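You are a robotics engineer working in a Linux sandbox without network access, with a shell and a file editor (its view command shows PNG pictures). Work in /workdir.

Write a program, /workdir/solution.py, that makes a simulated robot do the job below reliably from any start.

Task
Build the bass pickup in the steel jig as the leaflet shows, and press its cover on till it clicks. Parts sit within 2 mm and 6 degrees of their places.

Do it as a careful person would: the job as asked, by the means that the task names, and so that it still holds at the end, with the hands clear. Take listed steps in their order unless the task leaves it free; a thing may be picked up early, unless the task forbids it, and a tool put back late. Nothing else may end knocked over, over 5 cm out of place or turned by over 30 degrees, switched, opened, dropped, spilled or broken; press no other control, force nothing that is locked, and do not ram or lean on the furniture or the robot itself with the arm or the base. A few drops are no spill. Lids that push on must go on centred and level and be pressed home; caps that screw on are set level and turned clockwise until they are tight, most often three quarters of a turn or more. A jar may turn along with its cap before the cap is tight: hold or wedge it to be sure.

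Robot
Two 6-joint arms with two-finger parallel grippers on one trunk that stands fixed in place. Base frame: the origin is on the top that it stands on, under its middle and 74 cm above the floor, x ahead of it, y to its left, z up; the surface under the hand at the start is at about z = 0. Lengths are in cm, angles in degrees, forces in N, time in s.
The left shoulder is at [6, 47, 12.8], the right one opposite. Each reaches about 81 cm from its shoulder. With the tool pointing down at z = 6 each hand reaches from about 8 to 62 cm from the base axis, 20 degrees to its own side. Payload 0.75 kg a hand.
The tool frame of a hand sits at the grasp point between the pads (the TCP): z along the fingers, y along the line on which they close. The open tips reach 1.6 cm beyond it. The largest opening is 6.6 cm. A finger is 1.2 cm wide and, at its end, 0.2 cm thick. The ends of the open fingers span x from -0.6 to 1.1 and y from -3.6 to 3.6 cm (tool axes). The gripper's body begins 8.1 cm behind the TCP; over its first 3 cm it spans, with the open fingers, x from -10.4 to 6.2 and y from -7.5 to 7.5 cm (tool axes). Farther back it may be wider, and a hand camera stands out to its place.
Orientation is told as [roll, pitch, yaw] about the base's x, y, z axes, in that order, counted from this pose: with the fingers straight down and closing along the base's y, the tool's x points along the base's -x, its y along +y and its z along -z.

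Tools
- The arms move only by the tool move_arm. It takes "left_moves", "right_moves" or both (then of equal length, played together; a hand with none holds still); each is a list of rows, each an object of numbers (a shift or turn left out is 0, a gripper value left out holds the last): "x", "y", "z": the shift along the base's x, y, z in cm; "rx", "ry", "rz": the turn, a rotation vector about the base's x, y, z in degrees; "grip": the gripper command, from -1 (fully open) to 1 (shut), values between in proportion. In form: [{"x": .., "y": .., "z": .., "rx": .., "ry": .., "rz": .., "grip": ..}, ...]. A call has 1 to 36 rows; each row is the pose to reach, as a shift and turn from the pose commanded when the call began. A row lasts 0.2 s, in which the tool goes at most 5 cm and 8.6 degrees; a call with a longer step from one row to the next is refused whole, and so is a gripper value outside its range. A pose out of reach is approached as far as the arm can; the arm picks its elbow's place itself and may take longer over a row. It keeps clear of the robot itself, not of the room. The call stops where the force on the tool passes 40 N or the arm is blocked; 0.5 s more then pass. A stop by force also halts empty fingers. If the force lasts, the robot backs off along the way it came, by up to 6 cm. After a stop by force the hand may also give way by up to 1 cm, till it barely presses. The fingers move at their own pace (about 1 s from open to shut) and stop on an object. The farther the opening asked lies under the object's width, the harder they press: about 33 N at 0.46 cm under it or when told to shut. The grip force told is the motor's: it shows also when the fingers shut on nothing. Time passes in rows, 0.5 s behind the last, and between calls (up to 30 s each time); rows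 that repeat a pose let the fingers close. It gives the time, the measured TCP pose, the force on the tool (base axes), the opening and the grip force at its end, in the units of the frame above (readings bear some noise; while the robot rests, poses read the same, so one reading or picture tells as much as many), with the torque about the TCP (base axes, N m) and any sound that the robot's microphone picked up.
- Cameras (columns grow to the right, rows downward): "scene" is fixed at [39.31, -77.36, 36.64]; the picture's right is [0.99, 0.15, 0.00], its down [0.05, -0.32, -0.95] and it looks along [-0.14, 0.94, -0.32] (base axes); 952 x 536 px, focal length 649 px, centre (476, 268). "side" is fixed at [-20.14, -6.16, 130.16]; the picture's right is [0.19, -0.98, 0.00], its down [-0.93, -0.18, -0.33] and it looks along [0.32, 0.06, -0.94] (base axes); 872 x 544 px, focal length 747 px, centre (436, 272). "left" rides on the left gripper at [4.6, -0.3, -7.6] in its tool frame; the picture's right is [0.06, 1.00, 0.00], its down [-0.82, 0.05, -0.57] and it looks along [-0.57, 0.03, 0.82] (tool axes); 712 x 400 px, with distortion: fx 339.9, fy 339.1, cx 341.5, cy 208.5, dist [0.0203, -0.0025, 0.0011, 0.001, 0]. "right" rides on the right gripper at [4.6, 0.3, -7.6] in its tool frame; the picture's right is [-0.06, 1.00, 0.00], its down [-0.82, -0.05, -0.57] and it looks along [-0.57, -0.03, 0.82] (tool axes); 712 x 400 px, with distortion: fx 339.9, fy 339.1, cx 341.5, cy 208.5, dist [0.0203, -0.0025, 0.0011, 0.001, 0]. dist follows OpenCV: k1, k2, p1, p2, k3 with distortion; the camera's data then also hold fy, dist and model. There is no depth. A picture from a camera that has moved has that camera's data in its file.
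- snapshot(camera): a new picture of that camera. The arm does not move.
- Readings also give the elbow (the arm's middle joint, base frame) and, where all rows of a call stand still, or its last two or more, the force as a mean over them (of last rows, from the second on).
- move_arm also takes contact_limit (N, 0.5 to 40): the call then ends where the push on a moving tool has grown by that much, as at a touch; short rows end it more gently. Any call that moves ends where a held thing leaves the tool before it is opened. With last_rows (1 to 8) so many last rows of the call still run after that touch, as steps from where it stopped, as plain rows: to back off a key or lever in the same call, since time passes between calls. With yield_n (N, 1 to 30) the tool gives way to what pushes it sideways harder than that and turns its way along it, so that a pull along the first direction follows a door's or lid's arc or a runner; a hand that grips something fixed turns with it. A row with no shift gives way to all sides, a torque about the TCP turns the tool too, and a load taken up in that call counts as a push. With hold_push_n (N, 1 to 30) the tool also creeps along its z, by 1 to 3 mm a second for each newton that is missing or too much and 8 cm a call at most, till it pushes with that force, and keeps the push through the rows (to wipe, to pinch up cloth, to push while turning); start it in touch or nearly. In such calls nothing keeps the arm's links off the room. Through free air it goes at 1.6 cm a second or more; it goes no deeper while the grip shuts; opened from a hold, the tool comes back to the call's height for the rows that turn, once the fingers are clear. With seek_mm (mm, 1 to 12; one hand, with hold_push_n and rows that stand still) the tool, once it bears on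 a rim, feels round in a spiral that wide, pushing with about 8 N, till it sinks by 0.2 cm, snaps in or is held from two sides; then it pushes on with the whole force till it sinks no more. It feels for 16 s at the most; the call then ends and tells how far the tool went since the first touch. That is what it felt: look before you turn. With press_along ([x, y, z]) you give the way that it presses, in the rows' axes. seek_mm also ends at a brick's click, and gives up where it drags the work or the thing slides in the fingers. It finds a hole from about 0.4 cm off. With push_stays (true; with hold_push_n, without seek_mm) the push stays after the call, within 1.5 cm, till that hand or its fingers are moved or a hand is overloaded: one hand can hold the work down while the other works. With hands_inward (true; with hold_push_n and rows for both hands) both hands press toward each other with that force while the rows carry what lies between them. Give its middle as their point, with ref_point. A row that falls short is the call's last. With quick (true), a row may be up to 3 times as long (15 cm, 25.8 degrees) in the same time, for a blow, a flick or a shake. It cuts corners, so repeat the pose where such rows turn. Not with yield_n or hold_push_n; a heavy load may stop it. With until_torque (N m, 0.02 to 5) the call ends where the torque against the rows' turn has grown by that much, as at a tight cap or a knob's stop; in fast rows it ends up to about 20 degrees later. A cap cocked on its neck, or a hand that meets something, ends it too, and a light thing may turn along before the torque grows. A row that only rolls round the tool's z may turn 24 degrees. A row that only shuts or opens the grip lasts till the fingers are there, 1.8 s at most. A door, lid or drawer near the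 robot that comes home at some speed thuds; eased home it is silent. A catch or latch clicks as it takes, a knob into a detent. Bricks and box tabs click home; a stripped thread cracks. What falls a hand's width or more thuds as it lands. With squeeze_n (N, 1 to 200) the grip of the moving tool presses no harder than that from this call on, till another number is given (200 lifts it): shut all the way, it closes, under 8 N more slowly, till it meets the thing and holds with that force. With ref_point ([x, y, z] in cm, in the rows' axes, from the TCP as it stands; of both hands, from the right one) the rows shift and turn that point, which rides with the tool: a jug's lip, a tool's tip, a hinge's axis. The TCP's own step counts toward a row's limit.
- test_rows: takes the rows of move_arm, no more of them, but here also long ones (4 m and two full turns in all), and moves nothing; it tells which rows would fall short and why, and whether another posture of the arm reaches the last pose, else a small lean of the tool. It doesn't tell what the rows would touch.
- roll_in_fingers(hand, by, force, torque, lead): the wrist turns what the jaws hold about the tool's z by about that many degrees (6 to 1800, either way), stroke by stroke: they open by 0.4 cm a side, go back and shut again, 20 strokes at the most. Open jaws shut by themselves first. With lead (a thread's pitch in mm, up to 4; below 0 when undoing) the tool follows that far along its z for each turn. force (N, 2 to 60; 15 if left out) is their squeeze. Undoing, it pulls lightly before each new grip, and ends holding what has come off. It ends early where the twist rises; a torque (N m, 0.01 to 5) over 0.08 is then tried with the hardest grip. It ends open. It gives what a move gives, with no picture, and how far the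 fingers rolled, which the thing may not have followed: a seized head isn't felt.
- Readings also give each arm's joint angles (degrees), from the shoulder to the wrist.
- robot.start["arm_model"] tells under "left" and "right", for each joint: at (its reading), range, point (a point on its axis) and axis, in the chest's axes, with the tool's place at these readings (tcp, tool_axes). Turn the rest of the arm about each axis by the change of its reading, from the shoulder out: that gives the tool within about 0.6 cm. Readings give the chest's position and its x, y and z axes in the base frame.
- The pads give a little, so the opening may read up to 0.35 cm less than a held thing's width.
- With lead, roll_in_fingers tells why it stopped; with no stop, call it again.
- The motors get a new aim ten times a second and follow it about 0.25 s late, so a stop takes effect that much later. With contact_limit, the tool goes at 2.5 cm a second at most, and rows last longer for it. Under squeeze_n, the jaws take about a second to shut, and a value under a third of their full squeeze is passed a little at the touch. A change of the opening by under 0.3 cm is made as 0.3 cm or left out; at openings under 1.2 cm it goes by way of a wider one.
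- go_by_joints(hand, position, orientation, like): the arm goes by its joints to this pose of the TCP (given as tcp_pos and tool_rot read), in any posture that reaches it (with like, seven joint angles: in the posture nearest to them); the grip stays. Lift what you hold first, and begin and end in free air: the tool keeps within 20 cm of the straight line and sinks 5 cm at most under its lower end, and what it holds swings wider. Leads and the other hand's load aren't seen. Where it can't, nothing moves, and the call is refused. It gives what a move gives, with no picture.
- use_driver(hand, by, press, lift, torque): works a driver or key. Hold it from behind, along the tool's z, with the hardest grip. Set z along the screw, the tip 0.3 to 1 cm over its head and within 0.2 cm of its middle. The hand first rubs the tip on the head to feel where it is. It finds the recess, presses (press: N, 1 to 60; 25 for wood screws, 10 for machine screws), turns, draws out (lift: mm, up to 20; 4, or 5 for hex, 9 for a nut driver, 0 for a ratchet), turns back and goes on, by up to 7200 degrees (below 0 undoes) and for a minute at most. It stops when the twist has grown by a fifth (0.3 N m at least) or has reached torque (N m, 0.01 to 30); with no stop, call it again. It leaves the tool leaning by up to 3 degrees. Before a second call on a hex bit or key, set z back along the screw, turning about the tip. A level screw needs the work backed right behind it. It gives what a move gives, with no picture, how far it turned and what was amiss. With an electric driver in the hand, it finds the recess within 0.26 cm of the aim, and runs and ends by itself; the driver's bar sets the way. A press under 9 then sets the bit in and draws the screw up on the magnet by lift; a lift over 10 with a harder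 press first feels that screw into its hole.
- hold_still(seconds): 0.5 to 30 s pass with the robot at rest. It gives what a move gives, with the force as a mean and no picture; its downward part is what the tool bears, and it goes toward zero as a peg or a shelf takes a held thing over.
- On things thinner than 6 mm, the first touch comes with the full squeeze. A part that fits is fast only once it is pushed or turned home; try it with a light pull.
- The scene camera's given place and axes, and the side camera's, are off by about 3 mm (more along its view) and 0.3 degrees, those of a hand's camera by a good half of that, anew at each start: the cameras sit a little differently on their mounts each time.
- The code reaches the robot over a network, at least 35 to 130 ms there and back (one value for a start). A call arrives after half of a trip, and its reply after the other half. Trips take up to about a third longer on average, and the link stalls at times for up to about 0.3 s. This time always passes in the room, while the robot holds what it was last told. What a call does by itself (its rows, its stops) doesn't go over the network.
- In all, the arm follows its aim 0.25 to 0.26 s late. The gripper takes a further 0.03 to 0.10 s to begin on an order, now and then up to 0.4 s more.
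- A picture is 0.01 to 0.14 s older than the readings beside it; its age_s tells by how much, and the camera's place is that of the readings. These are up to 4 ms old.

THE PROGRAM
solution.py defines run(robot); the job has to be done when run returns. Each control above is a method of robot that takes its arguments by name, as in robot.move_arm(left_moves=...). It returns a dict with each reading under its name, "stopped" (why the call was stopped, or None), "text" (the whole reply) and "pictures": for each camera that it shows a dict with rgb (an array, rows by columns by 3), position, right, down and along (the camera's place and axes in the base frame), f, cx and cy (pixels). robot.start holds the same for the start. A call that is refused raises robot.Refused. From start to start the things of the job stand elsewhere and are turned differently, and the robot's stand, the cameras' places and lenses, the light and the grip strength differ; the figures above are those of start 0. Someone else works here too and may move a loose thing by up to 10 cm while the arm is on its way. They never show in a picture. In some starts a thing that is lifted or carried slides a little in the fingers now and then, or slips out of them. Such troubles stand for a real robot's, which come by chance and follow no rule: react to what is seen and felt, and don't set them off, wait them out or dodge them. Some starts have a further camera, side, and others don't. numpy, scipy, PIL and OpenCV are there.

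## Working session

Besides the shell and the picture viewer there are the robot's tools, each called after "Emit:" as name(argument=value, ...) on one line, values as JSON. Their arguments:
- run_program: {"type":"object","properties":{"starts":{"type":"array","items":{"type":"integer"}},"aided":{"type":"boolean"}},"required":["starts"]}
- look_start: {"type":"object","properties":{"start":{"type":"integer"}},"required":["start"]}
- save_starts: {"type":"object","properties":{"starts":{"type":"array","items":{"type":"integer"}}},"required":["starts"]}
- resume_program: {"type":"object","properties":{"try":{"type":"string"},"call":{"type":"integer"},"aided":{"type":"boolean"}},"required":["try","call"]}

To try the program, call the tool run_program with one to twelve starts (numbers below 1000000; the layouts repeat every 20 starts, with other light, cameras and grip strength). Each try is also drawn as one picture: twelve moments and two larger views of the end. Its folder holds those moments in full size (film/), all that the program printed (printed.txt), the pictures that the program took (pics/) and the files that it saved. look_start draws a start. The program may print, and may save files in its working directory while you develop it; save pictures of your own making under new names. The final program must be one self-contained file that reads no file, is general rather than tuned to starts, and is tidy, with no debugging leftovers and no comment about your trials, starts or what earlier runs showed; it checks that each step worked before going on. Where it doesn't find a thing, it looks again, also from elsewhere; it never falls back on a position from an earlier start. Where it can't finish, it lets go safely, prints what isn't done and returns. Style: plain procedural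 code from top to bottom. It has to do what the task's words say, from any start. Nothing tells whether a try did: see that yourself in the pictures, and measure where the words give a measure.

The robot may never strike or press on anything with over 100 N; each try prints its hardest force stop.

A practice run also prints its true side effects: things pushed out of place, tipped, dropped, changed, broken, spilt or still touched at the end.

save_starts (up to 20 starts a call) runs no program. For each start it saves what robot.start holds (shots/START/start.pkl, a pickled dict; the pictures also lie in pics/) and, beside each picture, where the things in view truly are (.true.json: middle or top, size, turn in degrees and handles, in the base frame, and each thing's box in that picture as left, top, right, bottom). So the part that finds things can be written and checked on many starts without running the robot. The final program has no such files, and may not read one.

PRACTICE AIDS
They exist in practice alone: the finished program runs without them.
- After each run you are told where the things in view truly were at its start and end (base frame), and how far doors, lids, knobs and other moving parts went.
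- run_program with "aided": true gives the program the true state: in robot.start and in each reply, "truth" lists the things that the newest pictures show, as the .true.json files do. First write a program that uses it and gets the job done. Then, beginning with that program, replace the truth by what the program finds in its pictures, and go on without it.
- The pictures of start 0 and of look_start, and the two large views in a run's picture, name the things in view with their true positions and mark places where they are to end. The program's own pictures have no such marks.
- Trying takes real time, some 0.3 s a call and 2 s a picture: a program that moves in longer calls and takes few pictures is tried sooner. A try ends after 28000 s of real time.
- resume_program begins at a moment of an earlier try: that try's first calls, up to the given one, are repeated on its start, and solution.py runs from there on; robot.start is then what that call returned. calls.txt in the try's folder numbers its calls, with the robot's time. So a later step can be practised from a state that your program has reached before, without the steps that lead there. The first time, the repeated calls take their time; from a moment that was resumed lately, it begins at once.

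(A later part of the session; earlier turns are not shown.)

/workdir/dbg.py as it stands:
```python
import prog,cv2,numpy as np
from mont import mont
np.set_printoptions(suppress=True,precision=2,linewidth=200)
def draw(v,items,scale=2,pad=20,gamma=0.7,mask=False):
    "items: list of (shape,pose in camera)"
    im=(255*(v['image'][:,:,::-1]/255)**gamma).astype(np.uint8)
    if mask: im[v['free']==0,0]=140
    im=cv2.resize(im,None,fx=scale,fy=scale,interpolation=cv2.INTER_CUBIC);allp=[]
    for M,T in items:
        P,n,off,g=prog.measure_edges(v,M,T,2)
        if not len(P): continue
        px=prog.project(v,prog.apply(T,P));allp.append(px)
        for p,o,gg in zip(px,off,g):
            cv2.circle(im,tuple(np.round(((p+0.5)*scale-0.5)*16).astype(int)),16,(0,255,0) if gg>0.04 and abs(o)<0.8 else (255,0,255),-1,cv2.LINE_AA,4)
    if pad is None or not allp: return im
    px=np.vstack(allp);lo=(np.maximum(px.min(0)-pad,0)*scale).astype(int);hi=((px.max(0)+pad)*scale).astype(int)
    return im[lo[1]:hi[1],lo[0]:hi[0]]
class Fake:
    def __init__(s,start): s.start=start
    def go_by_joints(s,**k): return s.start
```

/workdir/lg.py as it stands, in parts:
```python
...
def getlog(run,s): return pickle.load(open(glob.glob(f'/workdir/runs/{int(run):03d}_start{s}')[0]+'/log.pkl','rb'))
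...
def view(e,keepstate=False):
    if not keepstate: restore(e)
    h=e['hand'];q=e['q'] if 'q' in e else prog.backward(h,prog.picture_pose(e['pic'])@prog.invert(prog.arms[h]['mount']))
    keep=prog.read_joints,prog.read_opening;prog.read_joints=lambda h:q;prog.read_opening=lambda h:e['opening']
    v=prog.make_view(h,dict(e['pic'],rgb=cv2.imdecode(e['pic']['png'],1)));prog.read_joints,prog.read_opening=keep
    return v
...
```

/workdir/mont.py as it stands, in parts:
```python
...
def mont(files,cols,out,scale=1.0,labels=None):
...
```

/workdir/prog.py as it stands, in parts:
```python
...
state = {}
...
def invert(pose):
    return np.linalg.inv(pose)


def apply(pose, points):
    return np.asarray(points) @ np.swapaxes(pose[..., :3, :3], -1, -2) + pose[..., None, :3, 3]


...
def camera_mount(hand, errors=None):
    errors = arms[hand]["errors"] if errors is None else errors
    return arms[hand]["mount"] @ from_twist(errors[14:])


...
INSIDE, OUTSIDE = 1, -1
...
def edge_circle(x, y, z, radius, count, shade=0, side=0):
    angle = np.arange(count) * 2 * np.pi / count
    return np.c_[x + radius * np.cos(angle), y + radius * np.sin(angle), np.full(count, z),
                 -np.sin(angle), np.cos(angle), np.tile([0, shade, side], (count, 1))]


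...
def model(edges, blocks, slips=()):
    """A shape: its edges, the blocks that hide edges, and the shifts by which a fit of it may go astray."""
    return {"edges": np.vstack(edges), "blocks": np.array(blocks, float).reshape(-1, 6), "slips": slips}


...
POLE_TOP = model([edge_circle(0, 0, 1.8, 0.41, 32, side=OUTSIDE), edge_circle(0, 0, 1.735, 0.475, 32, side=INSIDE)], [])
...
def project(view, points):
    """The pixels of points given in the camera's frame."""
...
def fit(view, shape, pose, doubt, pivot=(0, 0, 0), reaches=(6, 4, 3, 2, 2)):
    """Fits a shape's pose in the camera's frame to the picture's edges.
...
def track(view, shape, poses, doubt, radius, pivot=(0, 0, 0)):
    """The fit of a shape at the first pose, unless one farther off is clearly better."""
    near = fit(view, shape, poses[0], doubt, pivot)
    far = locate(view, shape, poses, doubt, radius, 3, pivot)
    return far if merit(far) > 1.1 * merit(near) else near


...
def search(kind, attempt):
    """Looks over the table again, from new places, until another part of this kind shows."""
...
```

View /workdir/tmp/v1.png

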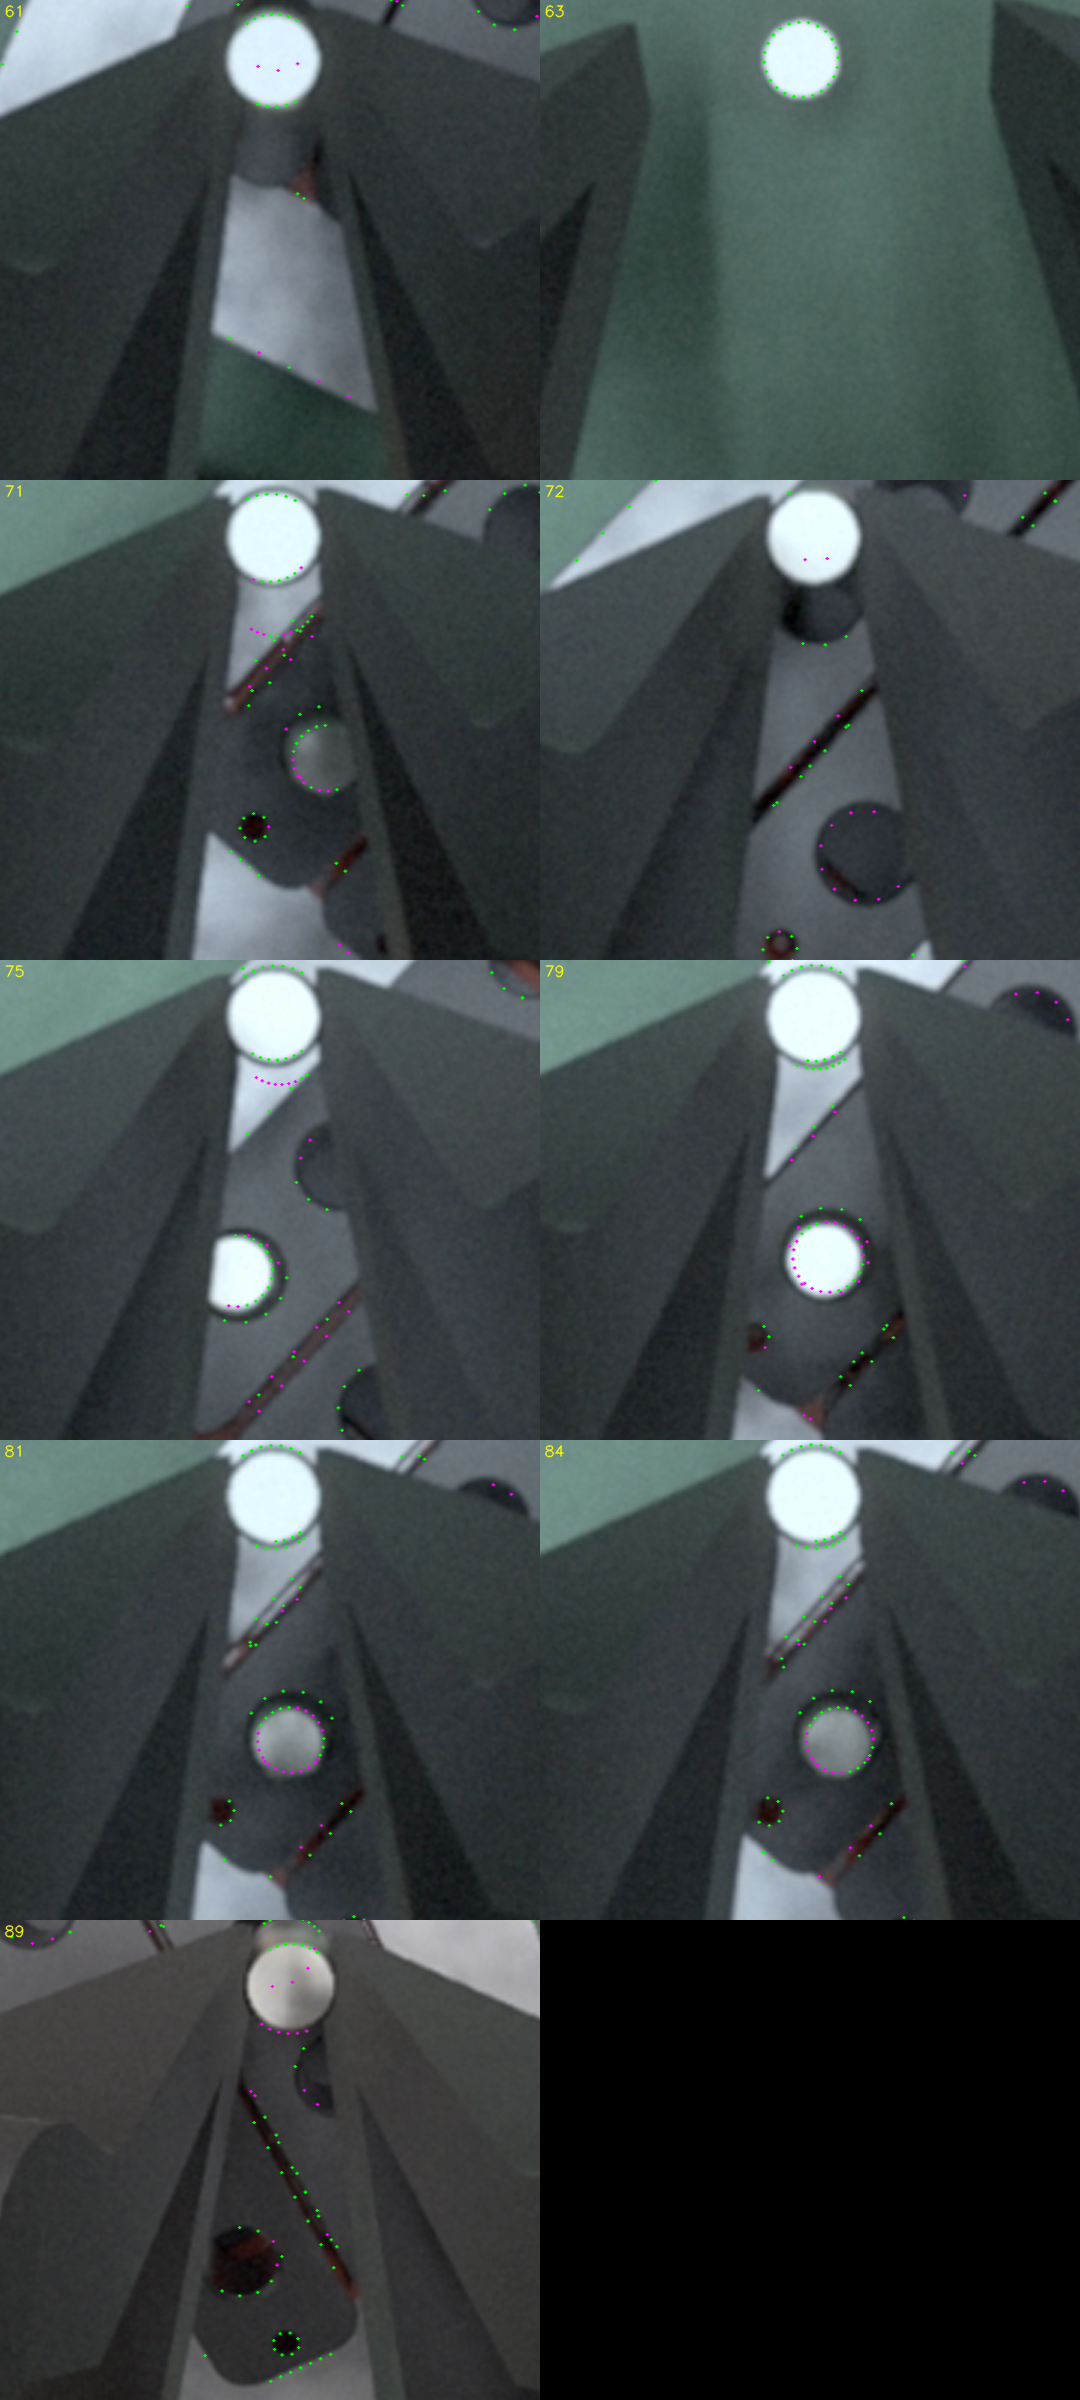

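View /workdir/tmp/v.png

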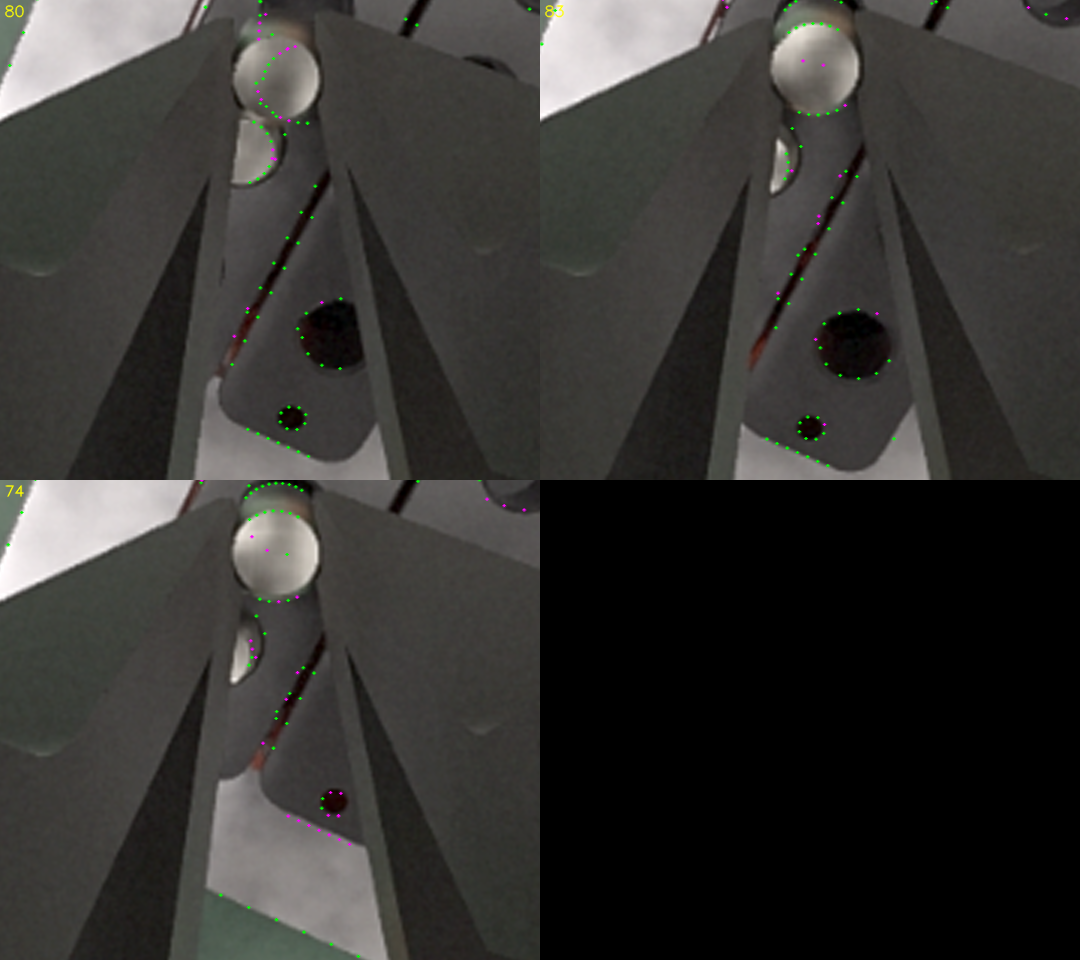

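```bash
cd /workdir; cat > t42.py <<'EOF'
import glob,re
for f in sorted(glob.glob('runs/0[23]*/log.txt')):
    if int(f[5:8])<24: continue
    L=open(f).read().split('\n');kind=None;out=[]
    for i,l in enumerate(L):
        if 'PART' in l: kind=l.split()[-2]
        if 'picked' in l and kind=='pole':
            ax=float(re.search(r'axis \[\s*(\S+)',l).group(1))
            if i+2<len(L) and 'held' in L[i+1] and 'tilt' in L[i+2]:
                m=re.search(r'mm \[(.*?)\] deg \[(.*?)\] sh (\S+) pinch \[(.*?)\]',L[i+1]);p0=[float(x) for x in re.search(r'pinch \[(.*?)\]',l).group(1).split()];p1=[float(x) for x in m.group(4).split()]
                out.append('p%d:%s d%.1f,%.1f'%(round(-ax*59),re.search(r'tilt (\S+)',L[i+2]).group(1),10*(p1[0]-p0[0]),10*(p1[2]-p0[2])))
    if out: print(f[5:-8],' | '.join(out))
EOF
python3 t42.py
```

```text
026_start1 p8:0/1 d0.1,-0.1 | p8:0/1 d-0.3,-0.3 | p8:0/1 d-0.7,-0.2 | p17:0/2 d0.3,-0.1
026_start3 p24:1/1 d0.0,-0.1 | p17:0/0 d0.2,-0.1 | p31:1/1 d-0.8,-0.1 | p31:0/1 d-0.3,0.0 | p16:1/1 d-0.5,-0.1 | p8:1/1 d-0.3,0.1 | p8:0/0 d-0.4,0.0 | p8:0/0 d0.4,0.1
026_start7 p16:0/0 d0.2,-0.2 | p8:1/1 d-0.5,0.0 | p17:1/1 d-0.5,0.2 | p16:1/0 d-0.5,0.1 | p8:0/0 d-0.3,0.2 | p17:1/1 d0.1,0.1 | p17:0/1 d-0.7,-0.1 | p17:1/2 d-0.6,0.2
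026_start9 p24:1/1 d0.4,-0.2 | p8:1/1 d-0.2,0.3 | p8:1/0 d-0.2,0.0 | p8:0/1 d-0.2,-0.2 | p8:1/1 d-0.4,-0.1 | p8:0/1 d-0.4,-0.2 | p8:1/1 d-0.3,0.4 | p8:1/1 d-1.0,-0.3
027_start6 p24:1/0 d0.0,-0.4 | p17:1/2 d0.5,0.2 | p16:1/1 d-0.3,0.1
027_start8 p8:2/1 d-0.4,-0.2 | p8:0/0 d0.3,-0.1 | p8:1/1 d-1.2,-0.5 | p8:1/1 d0.0,0.0 | p8:10/1 d0.4,-0.1 | p8:9/1 d0.6,0.6 | p17:0/1 d-0.3,-0.3 | p8:0/1 d0.2,0.1
032_start13 p24:0/0 d-0.5,-0.1 | p24:0/1 d-0.1,-0.2 | p24:0/1 d-0.3,-0.2 | p17:1/1 d0.0,-0.2 | p17:0/0 d0.0,-0.2 | p16:1/0 d0.0,-0.1 | p35:1/1 d0.2,-0.1 | p35:1/1 d0.4,0.1
032_start16 p24:10/0 d0.8,0.8 | p24:0/0 d-0.6,-0.1 | p24:21/1 d-1.8,0.1 | p16:1/1 d0.1,0.0 | p31:0/1 d0.2,-0.2 | p17:1/0 d0.1,0.1 | p16:1/1 d-0.9,-0.1 | p17:1/1 d-0.3,0.0 | p16:1/1 d-0.2,0.0 | p31:0/1 d0.0,-0.2
032_start6 p24:5/0 d0.5,0.1 | p17:0/0 d0.4,0.2 | p17:18/0 d0.1,-0.2 | p16:0/0 d-0.2,0.2 | p38:1/1 d0.4,0.1 | p16:0/0 d-0.1,0.1 | p31:1/1 d0.1,0.3 | p8:0/0 d-0.4,0.1 | p16:1/179 d-0.2,0.1
032_start8 p16:0/1 d-0.3,0.0 | p24:5/0 d0.0,-0.1 | p24:5/0 d-0.5,-0.3 | p17:3/1 d0.0,-0.2 | p17:0/0 d-0.4,0.1 | p17:0/1 d0.1,0.1 | p17:1/1 d-0.6,-0.1 | p24:1/179 d-0.1,0.1
```

```bash
cd /workdir; cat > t43.py <<'EOF'
import glob,re,numpy as np
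for f in sorted(glob.glob('runs/0[123]*/log.txt')):
    if int(f[5:8])<20: continue
    L=open(f).read().split('\n');kind=None;out=[];n=0
    for i,l in enumerate(L):
        if 'PART' in l: kind=l.split()[-2];n=0
        if 'left the tool' in l and 'REPLY' in l: out.append('%s LOST@%s'%(kind,l.split()[0]))
        if '  held' in l and kind!='pole':
            m=re.search(r'mm \[(.*?)\] deg \[(.*?)\] sh (\S+)',l)
            if not m: continue
            mm,dg=[np.array(m.group(k).split(),float) for k in (1,2)];n+=1
            t=re.search(r'tilt (\S+)',L[i+1])
            if np.abs(mm).max()>2.2 or np.abs(dg).max()>5: out.append('%s#%d %s %s %s'%(kind,n,mm,dg,t and t.group(1)))
    print(f[5:-8],' | '.join(out))
EOF
python3 t43.py
```

```text
021_start0 
021_start9 
022_start0 plate#1 [ 0.8 -0.2 -1.5] [ 0.1  5.7 -0.2] 6/5 | pole LOST@1297
022_start10 
022_start3 coil#13 [-1.3  0.  -1.1] [0.1 6.4 0. ] 7/6 | coil#19 [-1.4  0.2 -1.6] [0.1 6.3 0.3] 6/6 | coil LOST@377 | coil LOST@410
022_start9 
026_start1 
026_start3 bar#3 [-0.2  0.   1.2] [-0.1 -6.1  0.2] 6/1 | bar#6 [-1.  -0.1 -1.4] [-0.3  6.6  0.1] 1/1 | cover#1 [-1.  -0.1 -2.8] [-0.1  3.3 -0.1] 4/4
026_start7 
026_start9 
027_start13 
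027_start16 
027_start6 
027_start8 
028_start13 
032_start13 plate LOST@138
032_start16 
032_start6 bar#2 [-0.  -0.1  0.5] [-0.6 -5.7 -0.2] 6/4
032_start8 
```

```bash
cd /workdir; cat > t44.py <<'EOF'
import glob,re
for f in sorted(glob.glob('runs/0[23]*/log.txt')):
    if int(f[5:8])<21: continue
    L=open(f).read().split('\n');kind=None;out=[];first=False
    for i,l in enumerate(L):
        if 'PART' in l: kind=l.split()[-2]
        if 'picked' in l: first=True
        if '  held' in l and kind=='pole':
            t=re.search(r'tilt (\S+)',L[i+1])
            if not first and t: out.append('%s %s'%(l.split()[2],t.group(1)))
            first=False
    if out: print(f[5:-8],' | '.join(out))
EOF
python3 t44.py; ls runs/02[2-7]*/log.pkl
```

```text
022_start0 v98 13/13 | v124 2/16 | v130 0/41 | v141 1/1 | v172 0/0 | v196 11/11 | v202 2/13
022_start10 v115 3/4 | v120 21/8 | v125 1/13 | v128 2/14 | v132 14/13 | v180 2/2 | v193 2/2
022_start9 v257 0/1 | v310 1/1 | v314 3/3 | v320 3/3 | v323 1/1 | v326 2/2 | v336 0/1 | v339 2/2 | v343 4/5 | v346 1/2 | v350 1/1 | v359 1/1 | v364 1/1 | v367 3/3 | v370 1/1 | v375 3/3 | v389 2/2 | v392 0/1 | v396 1/1 | v401 1/1 | v406 2/2 | v419 0/1 | v422 3/3 | v426 2/3 | v429 1/1 | v433 3/3 | v442 0/1 | v449 1/1 | v453 2/2 | v458 1/1 | v461 1/1 | v469 2/2 | v473 1/1 | v478 2/2 | v483 1/2 | v489 1/1 | v501 1/1 | v506 1/1 | v511 1/1 | v516 0/1 | v521 1/1
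026_start1 v130 0/1
026_start3 v90 0/0 | v93 1/1 | v96 0/0 | v100 0/0
026_start9 v65 0/3 | v76 0/1
027_start6 v72 3/4
027_start8 v73 1/2 | v77 0/1 | v81 0/1 | v85 0/1 | v94 1/1 | v99 1/2 | v103 0/1 | v106 0/1 | v117 17/1 | v125 0/1 | v129 0/1 | v133 2/1 | v137 1/2 | v148 1/10 | v152 2/8 | v156 0/7 | v161 1/8 | v178 1/1 | v197 0/1 | v201 1/1 | v205 0/1 | v208 0/1
032_start13 v66 0/0 | v68 0/0 | v71 0/0 | v80 0/0 | v122 4/5
032_start16 v75 11/21 | v79 6/10 | v81 1/4 | v84 0/3 | v93 6/0 | v102 1/0 | v106 1/0 | v109 0/0
032_start8 v69 0/0 | v74 1/1 | v83 1/5 | v85 5/4 | v89 0/2 | v127 1/1
runs/022_start0/log.pkl
runs/022_start10/log.pkl
runs/022_start3/log.pkl
runs/022_start9/log.pkl
runs/026_start1/log.pkl
runs/026_start3/log.pkl
runs/026_start7/log.pkl
runs/026_start9/log.pkl
runs/027_start13/log.pkl
runs/027_start16/log.pkl
runs/027_start6/log.pkl
runs/027_start8/log.pkl
```

```bash
cd /workdir; awk '/ v6[3-9] | v7[0-3] /' runs/032_start13/log.txt | grep -v lift | sed 's/off \[[^]]*\]//' | cut -c1-170; echo; awk '/ v6[5-9] | v7[0-6] | v8[0-9] /' runs/032_start8/log.txt | grep -v "lift\|again" | sed 's/off \[[^]]*\]//' | cut -c1-170
```

```text
 413 #210 v63    held mm [ 0.4 -0.   0.1] deg [0.1 0.1 0. ] sh 0.92/13 pinch [-0.02  0.01  1.35] w 0.8
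 413 #210 v63   aim side 2.02 h 2.79 work [-0.3 -0.1  0.1]  sh 0.71/221 | est-true [ 0.2 -0.2  0.1] tilt 0/0 F [-3.1, -12.3, -0.7]
 418 #212 v63    settle mm [0.  0.  0.1] [ 0.1 -0.1 -0.2]
 418 #213 v64   aim side 0.04 h 1.73 work [-0.3 -0.4  0.2]  sh 0.79/206 | est-true [ 0.1 -0.1  0.1] tilt 0/0 F [-2.9, -9.3, -1.5]
 421 #215 v65   aim side inf h 1.11 work [ 0.4 -0.2  0.1]  sh 0.84/152 | est-true [ 0.2 -0.1  0.1] tilt 1/1 F [0.9, 5.7, 3.2]
 424 #216 v65   lowered None
 426 #218 v66    held mm [ 0.  -0.   0.1] deg [ 0.  -0.1 -0. ] sh 1.00/13 pinch [-0.02  0.01  1.34] w 0.8
 426 #218 v66   aim side 2.23 h 2.30 work [-0.4 -0.2  0.1]  sh 0.74/217 | est-true [ 0.1 -0.1  0.1] tilt 0/0 F [0.6, -0.9, -0.6]
 429 #219 v66    settle mm [-0.2  0.4  0.8] [0.1 0.1 0.3]
 429 #220 v67   aim side inf h 1.66 work [-0.3 -0.3  0.1]  sh 0.77/203 | est-true [ 0.1 -0.1  0.1] tilt 0/0 F [-1.2, -3.3, -0.3]
 434 #223 v68    held mm [ 0. -0.  0.] deg [ 0. -0. -0.] sh 1.00/13 pinch [-0.02  0.01  1.34] w 0.8
 434 #223 v68   aim side 2.19 h 2.47 work [-0.4 -0.5  0.1]  sh 0.70/218 | est-true [ 0.2 -0.1  0.1] tilt 0/0 F [0.5, 0.0, -1.5]
 439 #225 v68    settle mm [-0.1 -0.1 -0.4] [-0.1 -0.  -0.2]
 439 #226 v69   aim side 0.03 h 1.78 work [-0.5 -0.3  0.1]  sh 0.77/206 | est-true [ 0.2 -0.1  0.1] tilt 0/0 F [-2.1, -7.2, -0.5]
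 442 #228 v70   aim side 0.24 h 1.33 work [-0.2 -0.4  0. ]  sh 0.71/196 | est-true [ 0.1 -0.1  0. ] tilt 1/1 F [-1.3, -1.4, 3.3]
 445 #229 v70   lowered None
 447 #231 v71    held mm [-0.  -0.   0.1] deg [ 0.  -0.1 -0. ] sh 1.00/13 pinch [-0.02  0.01  1.33] w 0.8
 447 #231 v71   aim side 2.03 h 2.57 work [-0.1 -0.4  0.4]  sh 0.70/220 | est-true [ 0.2 -0.1  0.1] tilt 0/0 F [0.5, 1.5, 0.6]
 453 #234 v71    settle mm [-0.4 -0.6  0.3] [-0.3  0.   0. ]
 453 #235 v72   aim side 0.03 h 1.74 work [ 0.1 -0.3  0.2]  sh 0.81/206 | est-true [ 0.1 -0.1  0.1] tilt 0/1 F [0.3, 3.6, 2.2]
 456 #237 v73   aim side 0.11 h 1.28 work [ 0.2 -0.2 -0.1]  sh 0.80/206 | est-true [ 0.1 -0.1  0.1] tilt 1/0 F [-2.4, -5.2, 3.2]

 383 #200 v65    held mm [ 0.3  0.1 -0. ] deg [ 0.2  0.3 -0. ] sh 0.60/22 pinch [-0.   -0.01  1.31] w 0.79
 383 #200 v65   aim side 2.19 h 2.53 work [-0.2 -0.4 -0.9]  sh 0.84/153 | est-true [0.5 0.  0. ] tilt 0/1 F [0.1, -1.7, -1.1]
 389 #203 v65    settle mm [-0.6 -0.6  0.7] [-0.3 -0.1 -0.3]
 389 #204 v66   aim side 0.11 h 1.63 work [ 0.3 -0.3 -0.1]  sh 0.88/119 | est-true [ 0.5  0.  -0. ] tilt 1/1 F [0.8, -0.3, -0.6]
 391 #205 v66    settle mm [-0.3  0.5 -0.4] [ 0.4 -0.   0. ]
 391 #206 v67   aim side 0.07 h 1.79 work [ 0.  -0.1 -0.3]  sh 0.89/170 | est-true [ 0.5  0.  -0.1] tilt 1/1 F [0.0, 1.0, -0.6]
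 394 #208 v68   aim side 0.30 h 1.28 work [ 0.2 -0.1 -0.3]  sh 0.88/177 | est-true [ 0.5 -0.  -0.1] tilt 1/1 F [-1.9, 3.4, 0.3]
 397 #209 v68   lowered None
 399 #211 v69    held mm [ 0.  0. -0.] deg [ 0.2  0.3 -0. ] sh 0.69/22 pinch [-0.01 -0.01  1.31] w 0.79
 399 #211 v69   aim side 2.15 h 2.67 work [-0.1 -0.3 -0.2]  sh 0.91/154 | est-true [0.4 0.1 0. ] tilt 0/0 F [-2.1, 3.5, -1.7]
 404 #213 v69    settle mm [ 0.4  0.3 -0.3] [0.  0.  0.1]
 404 #214 v70   aim side 0.05 h 1.77 work [-0.1 -0.1 -0.2]  sh 0.88/171 | est-true [ 0.5  0.  -0.1] tilt 0/1 F [-4.6, 5.8, -1.9]
 407 #216 v71   aim side 0.11 h 1.19 work [-0.1 -0.3 -0.3]  sh 0.87/167 | est-true [ 0.5  0.1 -0. ] tilt 0/0 F [1.5, -0.7, 2.1]
 409 #218 v72   aim side 0.10 h 1.16 work [-0.2 -0.4 -0.4]  sh 0.86/167 | est-true [0.5 0.1 0. ] tilt 0/0 F [-6.5, 7.7, -0.5]
 412 #220 v73   aim side 0.10 h 1.14 work [ 0.2 -0.5 -0.3]  sh 0.89/117 | est-true [0.5 0.1 0. ] tilt 0/0 F [1.4, 0.6, 7.3]
 415 #221 v73   lowered None
 417 #223 v74    held mm [ 0.3  0.  -0. ] deg [ 0.1 -0.9  0. ] sh 0.74/21 pinch [-0.02 -0.01  1.31] w 0.79
 417 #223 v74   aim side 2.31 h 2.55 work [-0.2 -0.3  0.1]  sh 0.94/153 | est-true [ 0.5 -0.  -0. ] tilt 1/1 F [2.8, -3.2, 0.2]
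 422 #225 v74    settle mm [-0.1 -0.2 -0.6] [ 0.2 -0.   0.1]
 422 #226 v75   aim side 0.01 h 1.87 work [-0.  -0.2 -0.5]  sh 0.87/179 | est-true [ 0.5  0.1 -0.1] tilt 0/1 F [-0.2, -1.5, -1.0]
 425 #228 v76   aim side 0.08 h 1.15 work [-0.  -0.5 -0.5]  sh 0.86/167 | est-true [ 0.5  0.  -0. ] tilt 0/1 F [-3.2, 4.2, 1.8]
 455 #245 v80    settle mm [ 0.4  1.1 -0.6] [ 0.3 -0.  -0.1]
 457 #246 v80  picked left w 0.79 pinch [-0.1   0.    1.45] axis [-0.41  0.   -0.91] q [ 50.  47.  56.  15.  57. 153.]
 462 #248 v81    held mm [1.2 0.1 0.3] deg [ 0.2 -4.5  0. ] sh 1.00/17 pinch [-0.1  -0.    1.44] w 0.79
 462 #248 v81   aim side 2.34 h 1.93 work [-0.1 -0.2 -0.2]  sh 0.86/148 | est-true [ 0.5  0.1 -0. ] tilt 5/0 F [5.1, -5.7, -1.1]
 467 #250 v81    settle mm [-0.4 -0.2 -0.7] [ 0.2  0.5 -0.3]
 467 #251 v82   aim side inf h 1.79 work [ 0.1 -0.1  0.1]  sh 0.86/188 | est-true [ 0.5  0.  -0.1] tilt 1/5 F [-2.9, 4.1, -1.4]
 472 #254 v83    held mm [-0.2  0.   0.2] deg [0.  0.7 0. ] sh 1.00/18 pinch [-0.1  -0.    1.42] w 0.79
 472 #254 v83   aim side 2.24 h 2.67 work [-0.3 -0.2 -0.4]  sh 0.86/176 | est-true [ 0.5  0.1 -0.1] tilt 1/5 F [2.4, -2.8, 0.4]
 475 #255 v83    settle mm [-0.1 -0.5 -1.2] [-0.1  0.  -0. ]
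 475 #256 v84   aim side inf h 1.85 work [ 0.1 -0.1 -0.1]  sh 0.84/185 | est-true [ 0.5  0.1 -0.1] tilt 0/4 F [-4.1, 3.1, -1.1]
 480 #259 v85    held mm [-1.5  0.1  0.1] deg [ 0.2  5.2 -0. ] sh 1.00/18 pinch [-0.07 -0.01  1.42] w 0.79
 480 #259 v85   aim side 2.31 h 2.73 work [-0.3 -0.1 -0.3]  sh 0.86/180 | est-true [ 0.5 -0.1  0. ] tilt 5/4 F [0.6, -1.6, 1.6]
 486 #262 v85    settle mm [-0.6  0.8 -1.3] [0.3 0.1 0. ]
 486 #263 v86   aim side 0.11 h 1.85 work [-0.  -0.2 -0. ]  sh 0.84/191 | est-true [ 0.5  0.  -0.1] tilt 0/1 F [0.5, -2.5, 1.5]
 488 #265 v86    settle mm [-0.1 -1.   1. ] [0.2 0.2 0.1]
 488 #266 v87   aim side 0.11 h 1.66 work [ 0.  -0.2 -0.1]  sh 0.87/192 | est-true [ 0.5  0.  -0. ] tilt 0/2 F [-5.2, 5.8, -0.8]
 492 #268 v88   aim side inf h 0.69 work [0.7 0.4 0.4]  sh 0.84/155 | est-true [ 0.5 -0.  -0.1] tilt 0/2 F [0.7, -1.0, 0.6]
 494 #269 v88   lowered None
 497 #271 v89    held mm [0.  0.  0.3] deg [ 0.1 -0.2 -0. ] sh 1.00/18 pinch [-0.07 -0.01  1.39] w 0.79
 497 #271 v89   aim side 2.22 h 2.75 work [ 1.1 -0.2 -0.6]  sh 0.87/141 | est-true [ 0.5  0.  -0.1] tilt 0/2 F [3.6, -4.3, 0.5]
 502 #274 v89    settle mm [-0.4  0.4 -0.4] [-0.   0.2 -0.2]
```

```bash
cd /workdir; cat > t45.py <<'EOF'
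from lg import *
from prog import *
import sys
ims=[];names=[]
for run,s,ks in ((32,13,(63,65,67,69)),(32,8,(81,82,84,88)),(32,16,(79,80))):
    L=getlog(run,s)
    for k in ks:
        v=view(L[k]);hand,_,grasp=state['held']
        expected, top = invert(grasp @ camera_mount(hand)), (0, 0, 1.8)
        m=fit(v, POLE_TOP, expected, [0.1, 0.03, 0.03, 0.01, 0.01, 0.005], top, (4, 3, 2))
        print(s,k,round(m['share'],2),m['count'],(apply(m["pose"], [top]) - apply(expected, [top])).round(2))
        c=project(v,apply(expected,[top]))[0].astype(int)
        im=draw(v,[(POLE_TOP,m['pose'])],scale=5,pad=None)[(c[1]-32)*5:(c[1]+32)*5,(c[0]-32)*5:(c[0]+32)*5];ims.append(im);names.append(f'{s}:{k}')
mont(ims,4,'/workdir/tmp/v.png',1,names)
EOF
python3 t45.py
```

```text
13 63 0.5 12 [[-0.01 -0.02 -0.  ]]
13 65 0.31 13 [[-0.   -0.01 -0.  ]]
13 67 0.31 13 [[-0.   -0.01 -0.  ]]
13 69 0.85 13 [[-0.   -0.06 -0.01]]
8 81 1.0 11 [[ 0.   -0.01 -0.  ]]
8 82 0.38 13 [[-0.    0.01  0.  ]]
8 84 0.29 14 [[-0.    0.01  0.  ]]
8 88 0.36 14 [[ 0.   -0.01 -0.  ]]
16 79 1.0 14 [[-0.  0. -0.]]
16 80 0.36 14 [[-0.    0.01  0.  ]]
```

View /workdir/tmp/v.png

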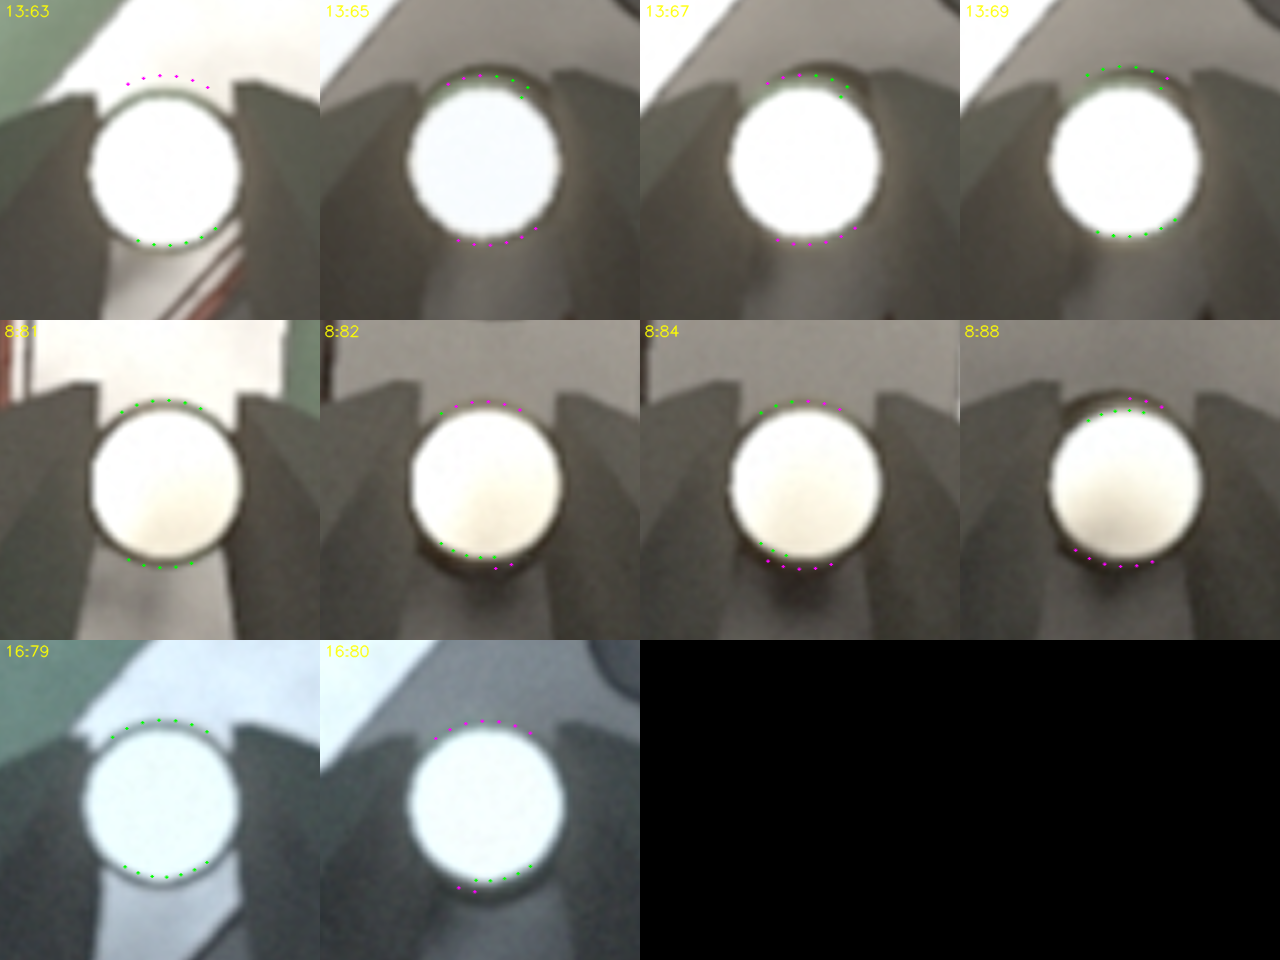

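```bash
cd /workdir; cat > t46.py <<'EOF'
from lg import *
from prog import *
import sys
DISC=model([edge_circle(0,0,1.8,float(sys.argv[1]),32,OUTSIDE)],[])
for run,s in ((26,1),(26,3),(26,7),(26,9),(27,6),(27,8),(32,6),(32,8),(32,13),(32,16),(22,0),(22,10)):
    L=getlog(run,s);out=[];last=None;seq=[]
    for k,e in enumerate(L):
        h=e['state'][0].get('held')
        if not h or h[1]!='pole' or e['hand']!=h[0] or e['opening']>1.1 or e['opening']<0.6:
            if seq: out.append(seq);seq=[]
            last=None;continue
        if 'q' not in e: continue
        try: v=view(e)
        except Exception as x: print(x);break
        hand,_,grasp=state['held']
        first=last is None
        exp=invert(grasp@camera_mount(hand)) if first else last
        v=dict(v,free=np.ones_like(v['free']))
        m=track(v,DISC,[exp],[0.15,0.05,0.08,0.002,0.002,0.002],20,(0,0,1.8))
        d=(invert(exp)@m['pose'])[:3,3]*10
        if first: last=m['pose']
        seq.append((k,m['share'],d))
    if seq: out.append(seq)
    print(run,s)
    for seq in out: print('   v%d first %s sh %.2f | later max %.1f (v%d) minshare %.2f n%d'%(seq[0][0],seq[0][2].round(1),seq[0][1],*max([(np.linalg.norm(d),k) for k,_,d in seq[1:]]+[(0,0)]),min(x[1] for x in seq),len(seq))) if (np.linalg.norm(seq[0][2])>1.0 or min(x[1] for x in seq)<0.75 or max([np.linalg.norm(d) for k,_,d in seq[1:]]+[0])>0.35) else None
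    print('   n',len(out),'first rms',np.sqrt(np.mean([s[0][2]**2 for s in out],0)).round(2),'mean',np.mean([s[0][2] for s in out],0).round(2))
    del L
EOF
python3 t46.py 0.41
```

```text
26 1
   v110 first [-0.2  0.2  0.1] sh 0.58 | later max 0.1 (v112) minshare 0.58 n3
   v119 first [-0.2 -0.3  0. ] sh 0.65 | later max 1.1 (v120) minshare 0.65 n3
   v125 first [ 0.1 -0.4  0.1] sh 0.60 | later max 1.1 (v126) minshare 0.60 n8
   v136 first [-0.3 -0.3  0.2] sh 0.72 | later max 0.1 (v138) minshare 0.72 n3
   n 4 first rms [0.19 0.28 0.12] mean [-0.13 -0.19  0.1 ]
26 3
   v112 first [-0.  -0.1 -0.2] sh 0.50 | later max 0.2 (v114) minshare 0.50 n3
   v126 first [ 0.1 -0.1 -0.1] sh 0.53 | later max 0.1 (v128) minshare 0.53 n3
   v140 first [-0.7 -0.1 -0.2] sh 0.45 | later max 4.6 (v141) minshare 0.45 n3
   n 8 first rms [0.44 0.08 0.12] mean [ 0.1  -0.02 -0.03]
26 7
   v88 first [-0.2 -0.2  0. ] sh 0.67 | later max 0.9 (v90) minshare 0.59 n3
   v94 first [ 0.4 -0.1 -0.1] sh 0.64 | later max 0.2 (v96) minshare 0.64 n5
   v102 first [ 0.4 -0.  -0.1] sh 0.55 | later max 0.2 (v104) minshare 0.55 n4
   v109 first [ 0.2 -0.1 -0.1] sh 0.64 | later max 0.5 (v110) minshare 0.63 n4
   n 8 first rms [0.41 0.14 0.08] mean [ 0.23 -0.1  -0.01]
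26 9
   v60 first [-0.4  0.2  0.4] sh 1.00 | later max 0.4 (v66) minshare 1.00 n10
   v73 first [-0.5 -0.1 -0. ] sh 0.68 | later max 0.8 (v78) minshare 0.62 n7
   v83 first [-0.2  0.   0.1] sh 0.75 | later max 0.8 (v84) minshare 0.61 n3
   v93 first [-0.3  0.   0. ] sh 0.72 | later max 0.1 (v94) minshare 0.72 n3
   v105 first [ 0.3 -0.   0.2] sh 0.52 | later max 4.9 (v106) minshare 0.52 n3
   v111 first [-0.3 -0.1  0. ] sh 0.65 | later max 0.8 (v113) minshare 0.56 n4
   v131 first [ 0.5 -0.2  0.1] sh 0.56 | later max 0.4 (v133) minshare 0.56 n4
   n 8 first rms [0.36 0.11 0.18] mean [-0.1  -0.02  0.06]
27 6
   v62 first [0.  0.  0.4] sh 1.00 | later max 0.4 (v63) minshare 1.00 n3
   v78 first [ 0.3 -0.  -0.3] sh 0.94 | later max 0.4 (v80) minshare 0.94 n3
   n 3 first rms [0.37 0.05 0.34] mean [-0.05  0.04 -0.09]
27 8
   v69 first [ 0.7 -0.1  0. ] sh 0.52 | later max 1.3 (v76) minshare 0.47 n20
   v91 first [-0.5 -0.1  0. ] sh 0.50 | later max 0.6 (v92) minshare 0.44 n20
   v113 first [ 0.9 -0.1  1. ] sh 0.44 | later max 0.8 (v114) minshare 0.44 n5
   v120 first [-0.2 -0.1 -0.1] sh 0.47 | later max 0.6 (v139) minshare 0.44 n22
   v144 first [ 0.2  0.  -0.1] sh 0.44 | later max 0.7 (v156) minshare 0.34 n21
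   v167 first [-0.1 -0.1 -0. ] sh 0.44 | later max 0.6 (v168) minshare 0.42 n4
   v174 first [ 0.2 -0.   0.2] sh 0.66 | later max 0.3 (v182) minshare 0.59 n9
   v193 first [0. 0. 0.] sh 0.44 | later max 0.7 (v197) minshare 0.43 n19
   n 8 first rms [0.46 0.07 0.37] mean [ 0.16 -0.06  0.13]
32 6
   v108 first [ 0.2 -0.  -0.1] sh 0.56 | later max 0.3 (v110) minshare 0.56 n3
   v118 first [ 0.1  0.  -0.5] sh 1.00 | later max 0.2 (v120) minshare 0.72 n4
   n 9 first rms [0.36 0.03 0.23] mean [-0.03  0.01 -0.13]
32 8
   v65 first [0.3 0.1 0. ] sh 0.79 | later max 0.2 (v76) minshare 0.66 n13
   v81 first [-0.1  0.1  0.3] sh 1.00 | later max 0.4 (v86) minshare 1.00 n12
   v96 first [0.1 0.1 0.4] sh 1.00 | later max 0.5 (v97) minshare 1.00 n3
   v102 first [ 0.7  0.  -0.2] sh 0.62 | later max 0.2 (v103) minshare 0.62 n3
   n 8 first rms [0.37 0.07 0.25] mean [ 0.24  0.04 -0.02]
32 13
   v63 first [ 0.5 -0.1  0.1] sh 1.00 | later max 0.4 (v74) minshare 1.00 n12
   v86 first [ 0.3 -0.   0.3] sh 1.00 | later max 0.4 (v87) minshare 1.00 n3
   n 8 first rms [0.23 0.11 0.15] mean [ 0.07 -0.07  0.09]
32 16
   v64 first [-0.1 -0.   0.3] sh 1.00 | later max 0.5 (v67) minshare 1.00 n4
   v71 first [-0.2 -0.1  0.1] sh 1.00 | later max 0.5 (v86) minshare 1.00 n16
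   v99 first [-0.2  0.1  0.4] sh 1.00 | later max 0.4 (v105) minshare 1.00 n13
   v134 first [ 0.1 -0.  -0. ] sh 1.00 | later max 0.4 (v136) minshare 0.97 n3
   v140 first [0.1 0.  0.1] sh 1.00 | later max 0.4 (v142) minshare 1.00 n3
   n 10 first rms [0.28 0.06 0.22] mean [ 0.07 -0.    0.13]
22 0
   n 0 first rms nan mean nan
22 10
   n 0 first rms nan mean nan
numpy/_core/fromnumeric.py:3860: RuntimeWarning: Mean of empty slice.
  return _methods._mean(a, axis=axis, dtype=dtype,
numpy/_core/_methods.py:144: RuntimeWarning: invalid value encountered in scalar divide
  ret = ret.dtype.type(ret / rcount)
```

```bash
cd /workdir; cat > t45.py <<'EOF'
from lg import *
from prog import *
import sys
ims=[];names=[]
DISC=model([edge_circle(0,0,1.8,0.41,32,OUTSIDE)],[])
for run,s,ks in ((26,3,(112,140,141,142)),(26,1,(119,120)),(26,9,(105,106)),(27,8,(144,147,148,156))):
    L=getlog(run,s)
    for k in ks:
        v=view(L[k]);hand,_,grasp=state['held'];v=dict(v,free=np.ones_like(v['free']))
        expected, top = invert(grasp @ camera_mount(hand)), (0, 0, 1.8)
        m=fit(v, DISC, expected, [0.1, 0.03, 0.03, 0.01, 0.01, 0.005], top, (4, 3, 2))
        c=project(v,apply(expected,[top]))[0].astype(int)
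        im=draw(v,[(DISC,m['pose'])],scale=4,pad=None)[(c[1]-44)*4:(c[1]+28)*4,(c[0]-32)*4:(c[0]+32)*4];ims.append(im);names.append(f'{s}:{k}')
mont(ims,6,'/workdir/tmp/v.png',1,names)
EOF
python3 t45.py
```

```text
(no output)
```

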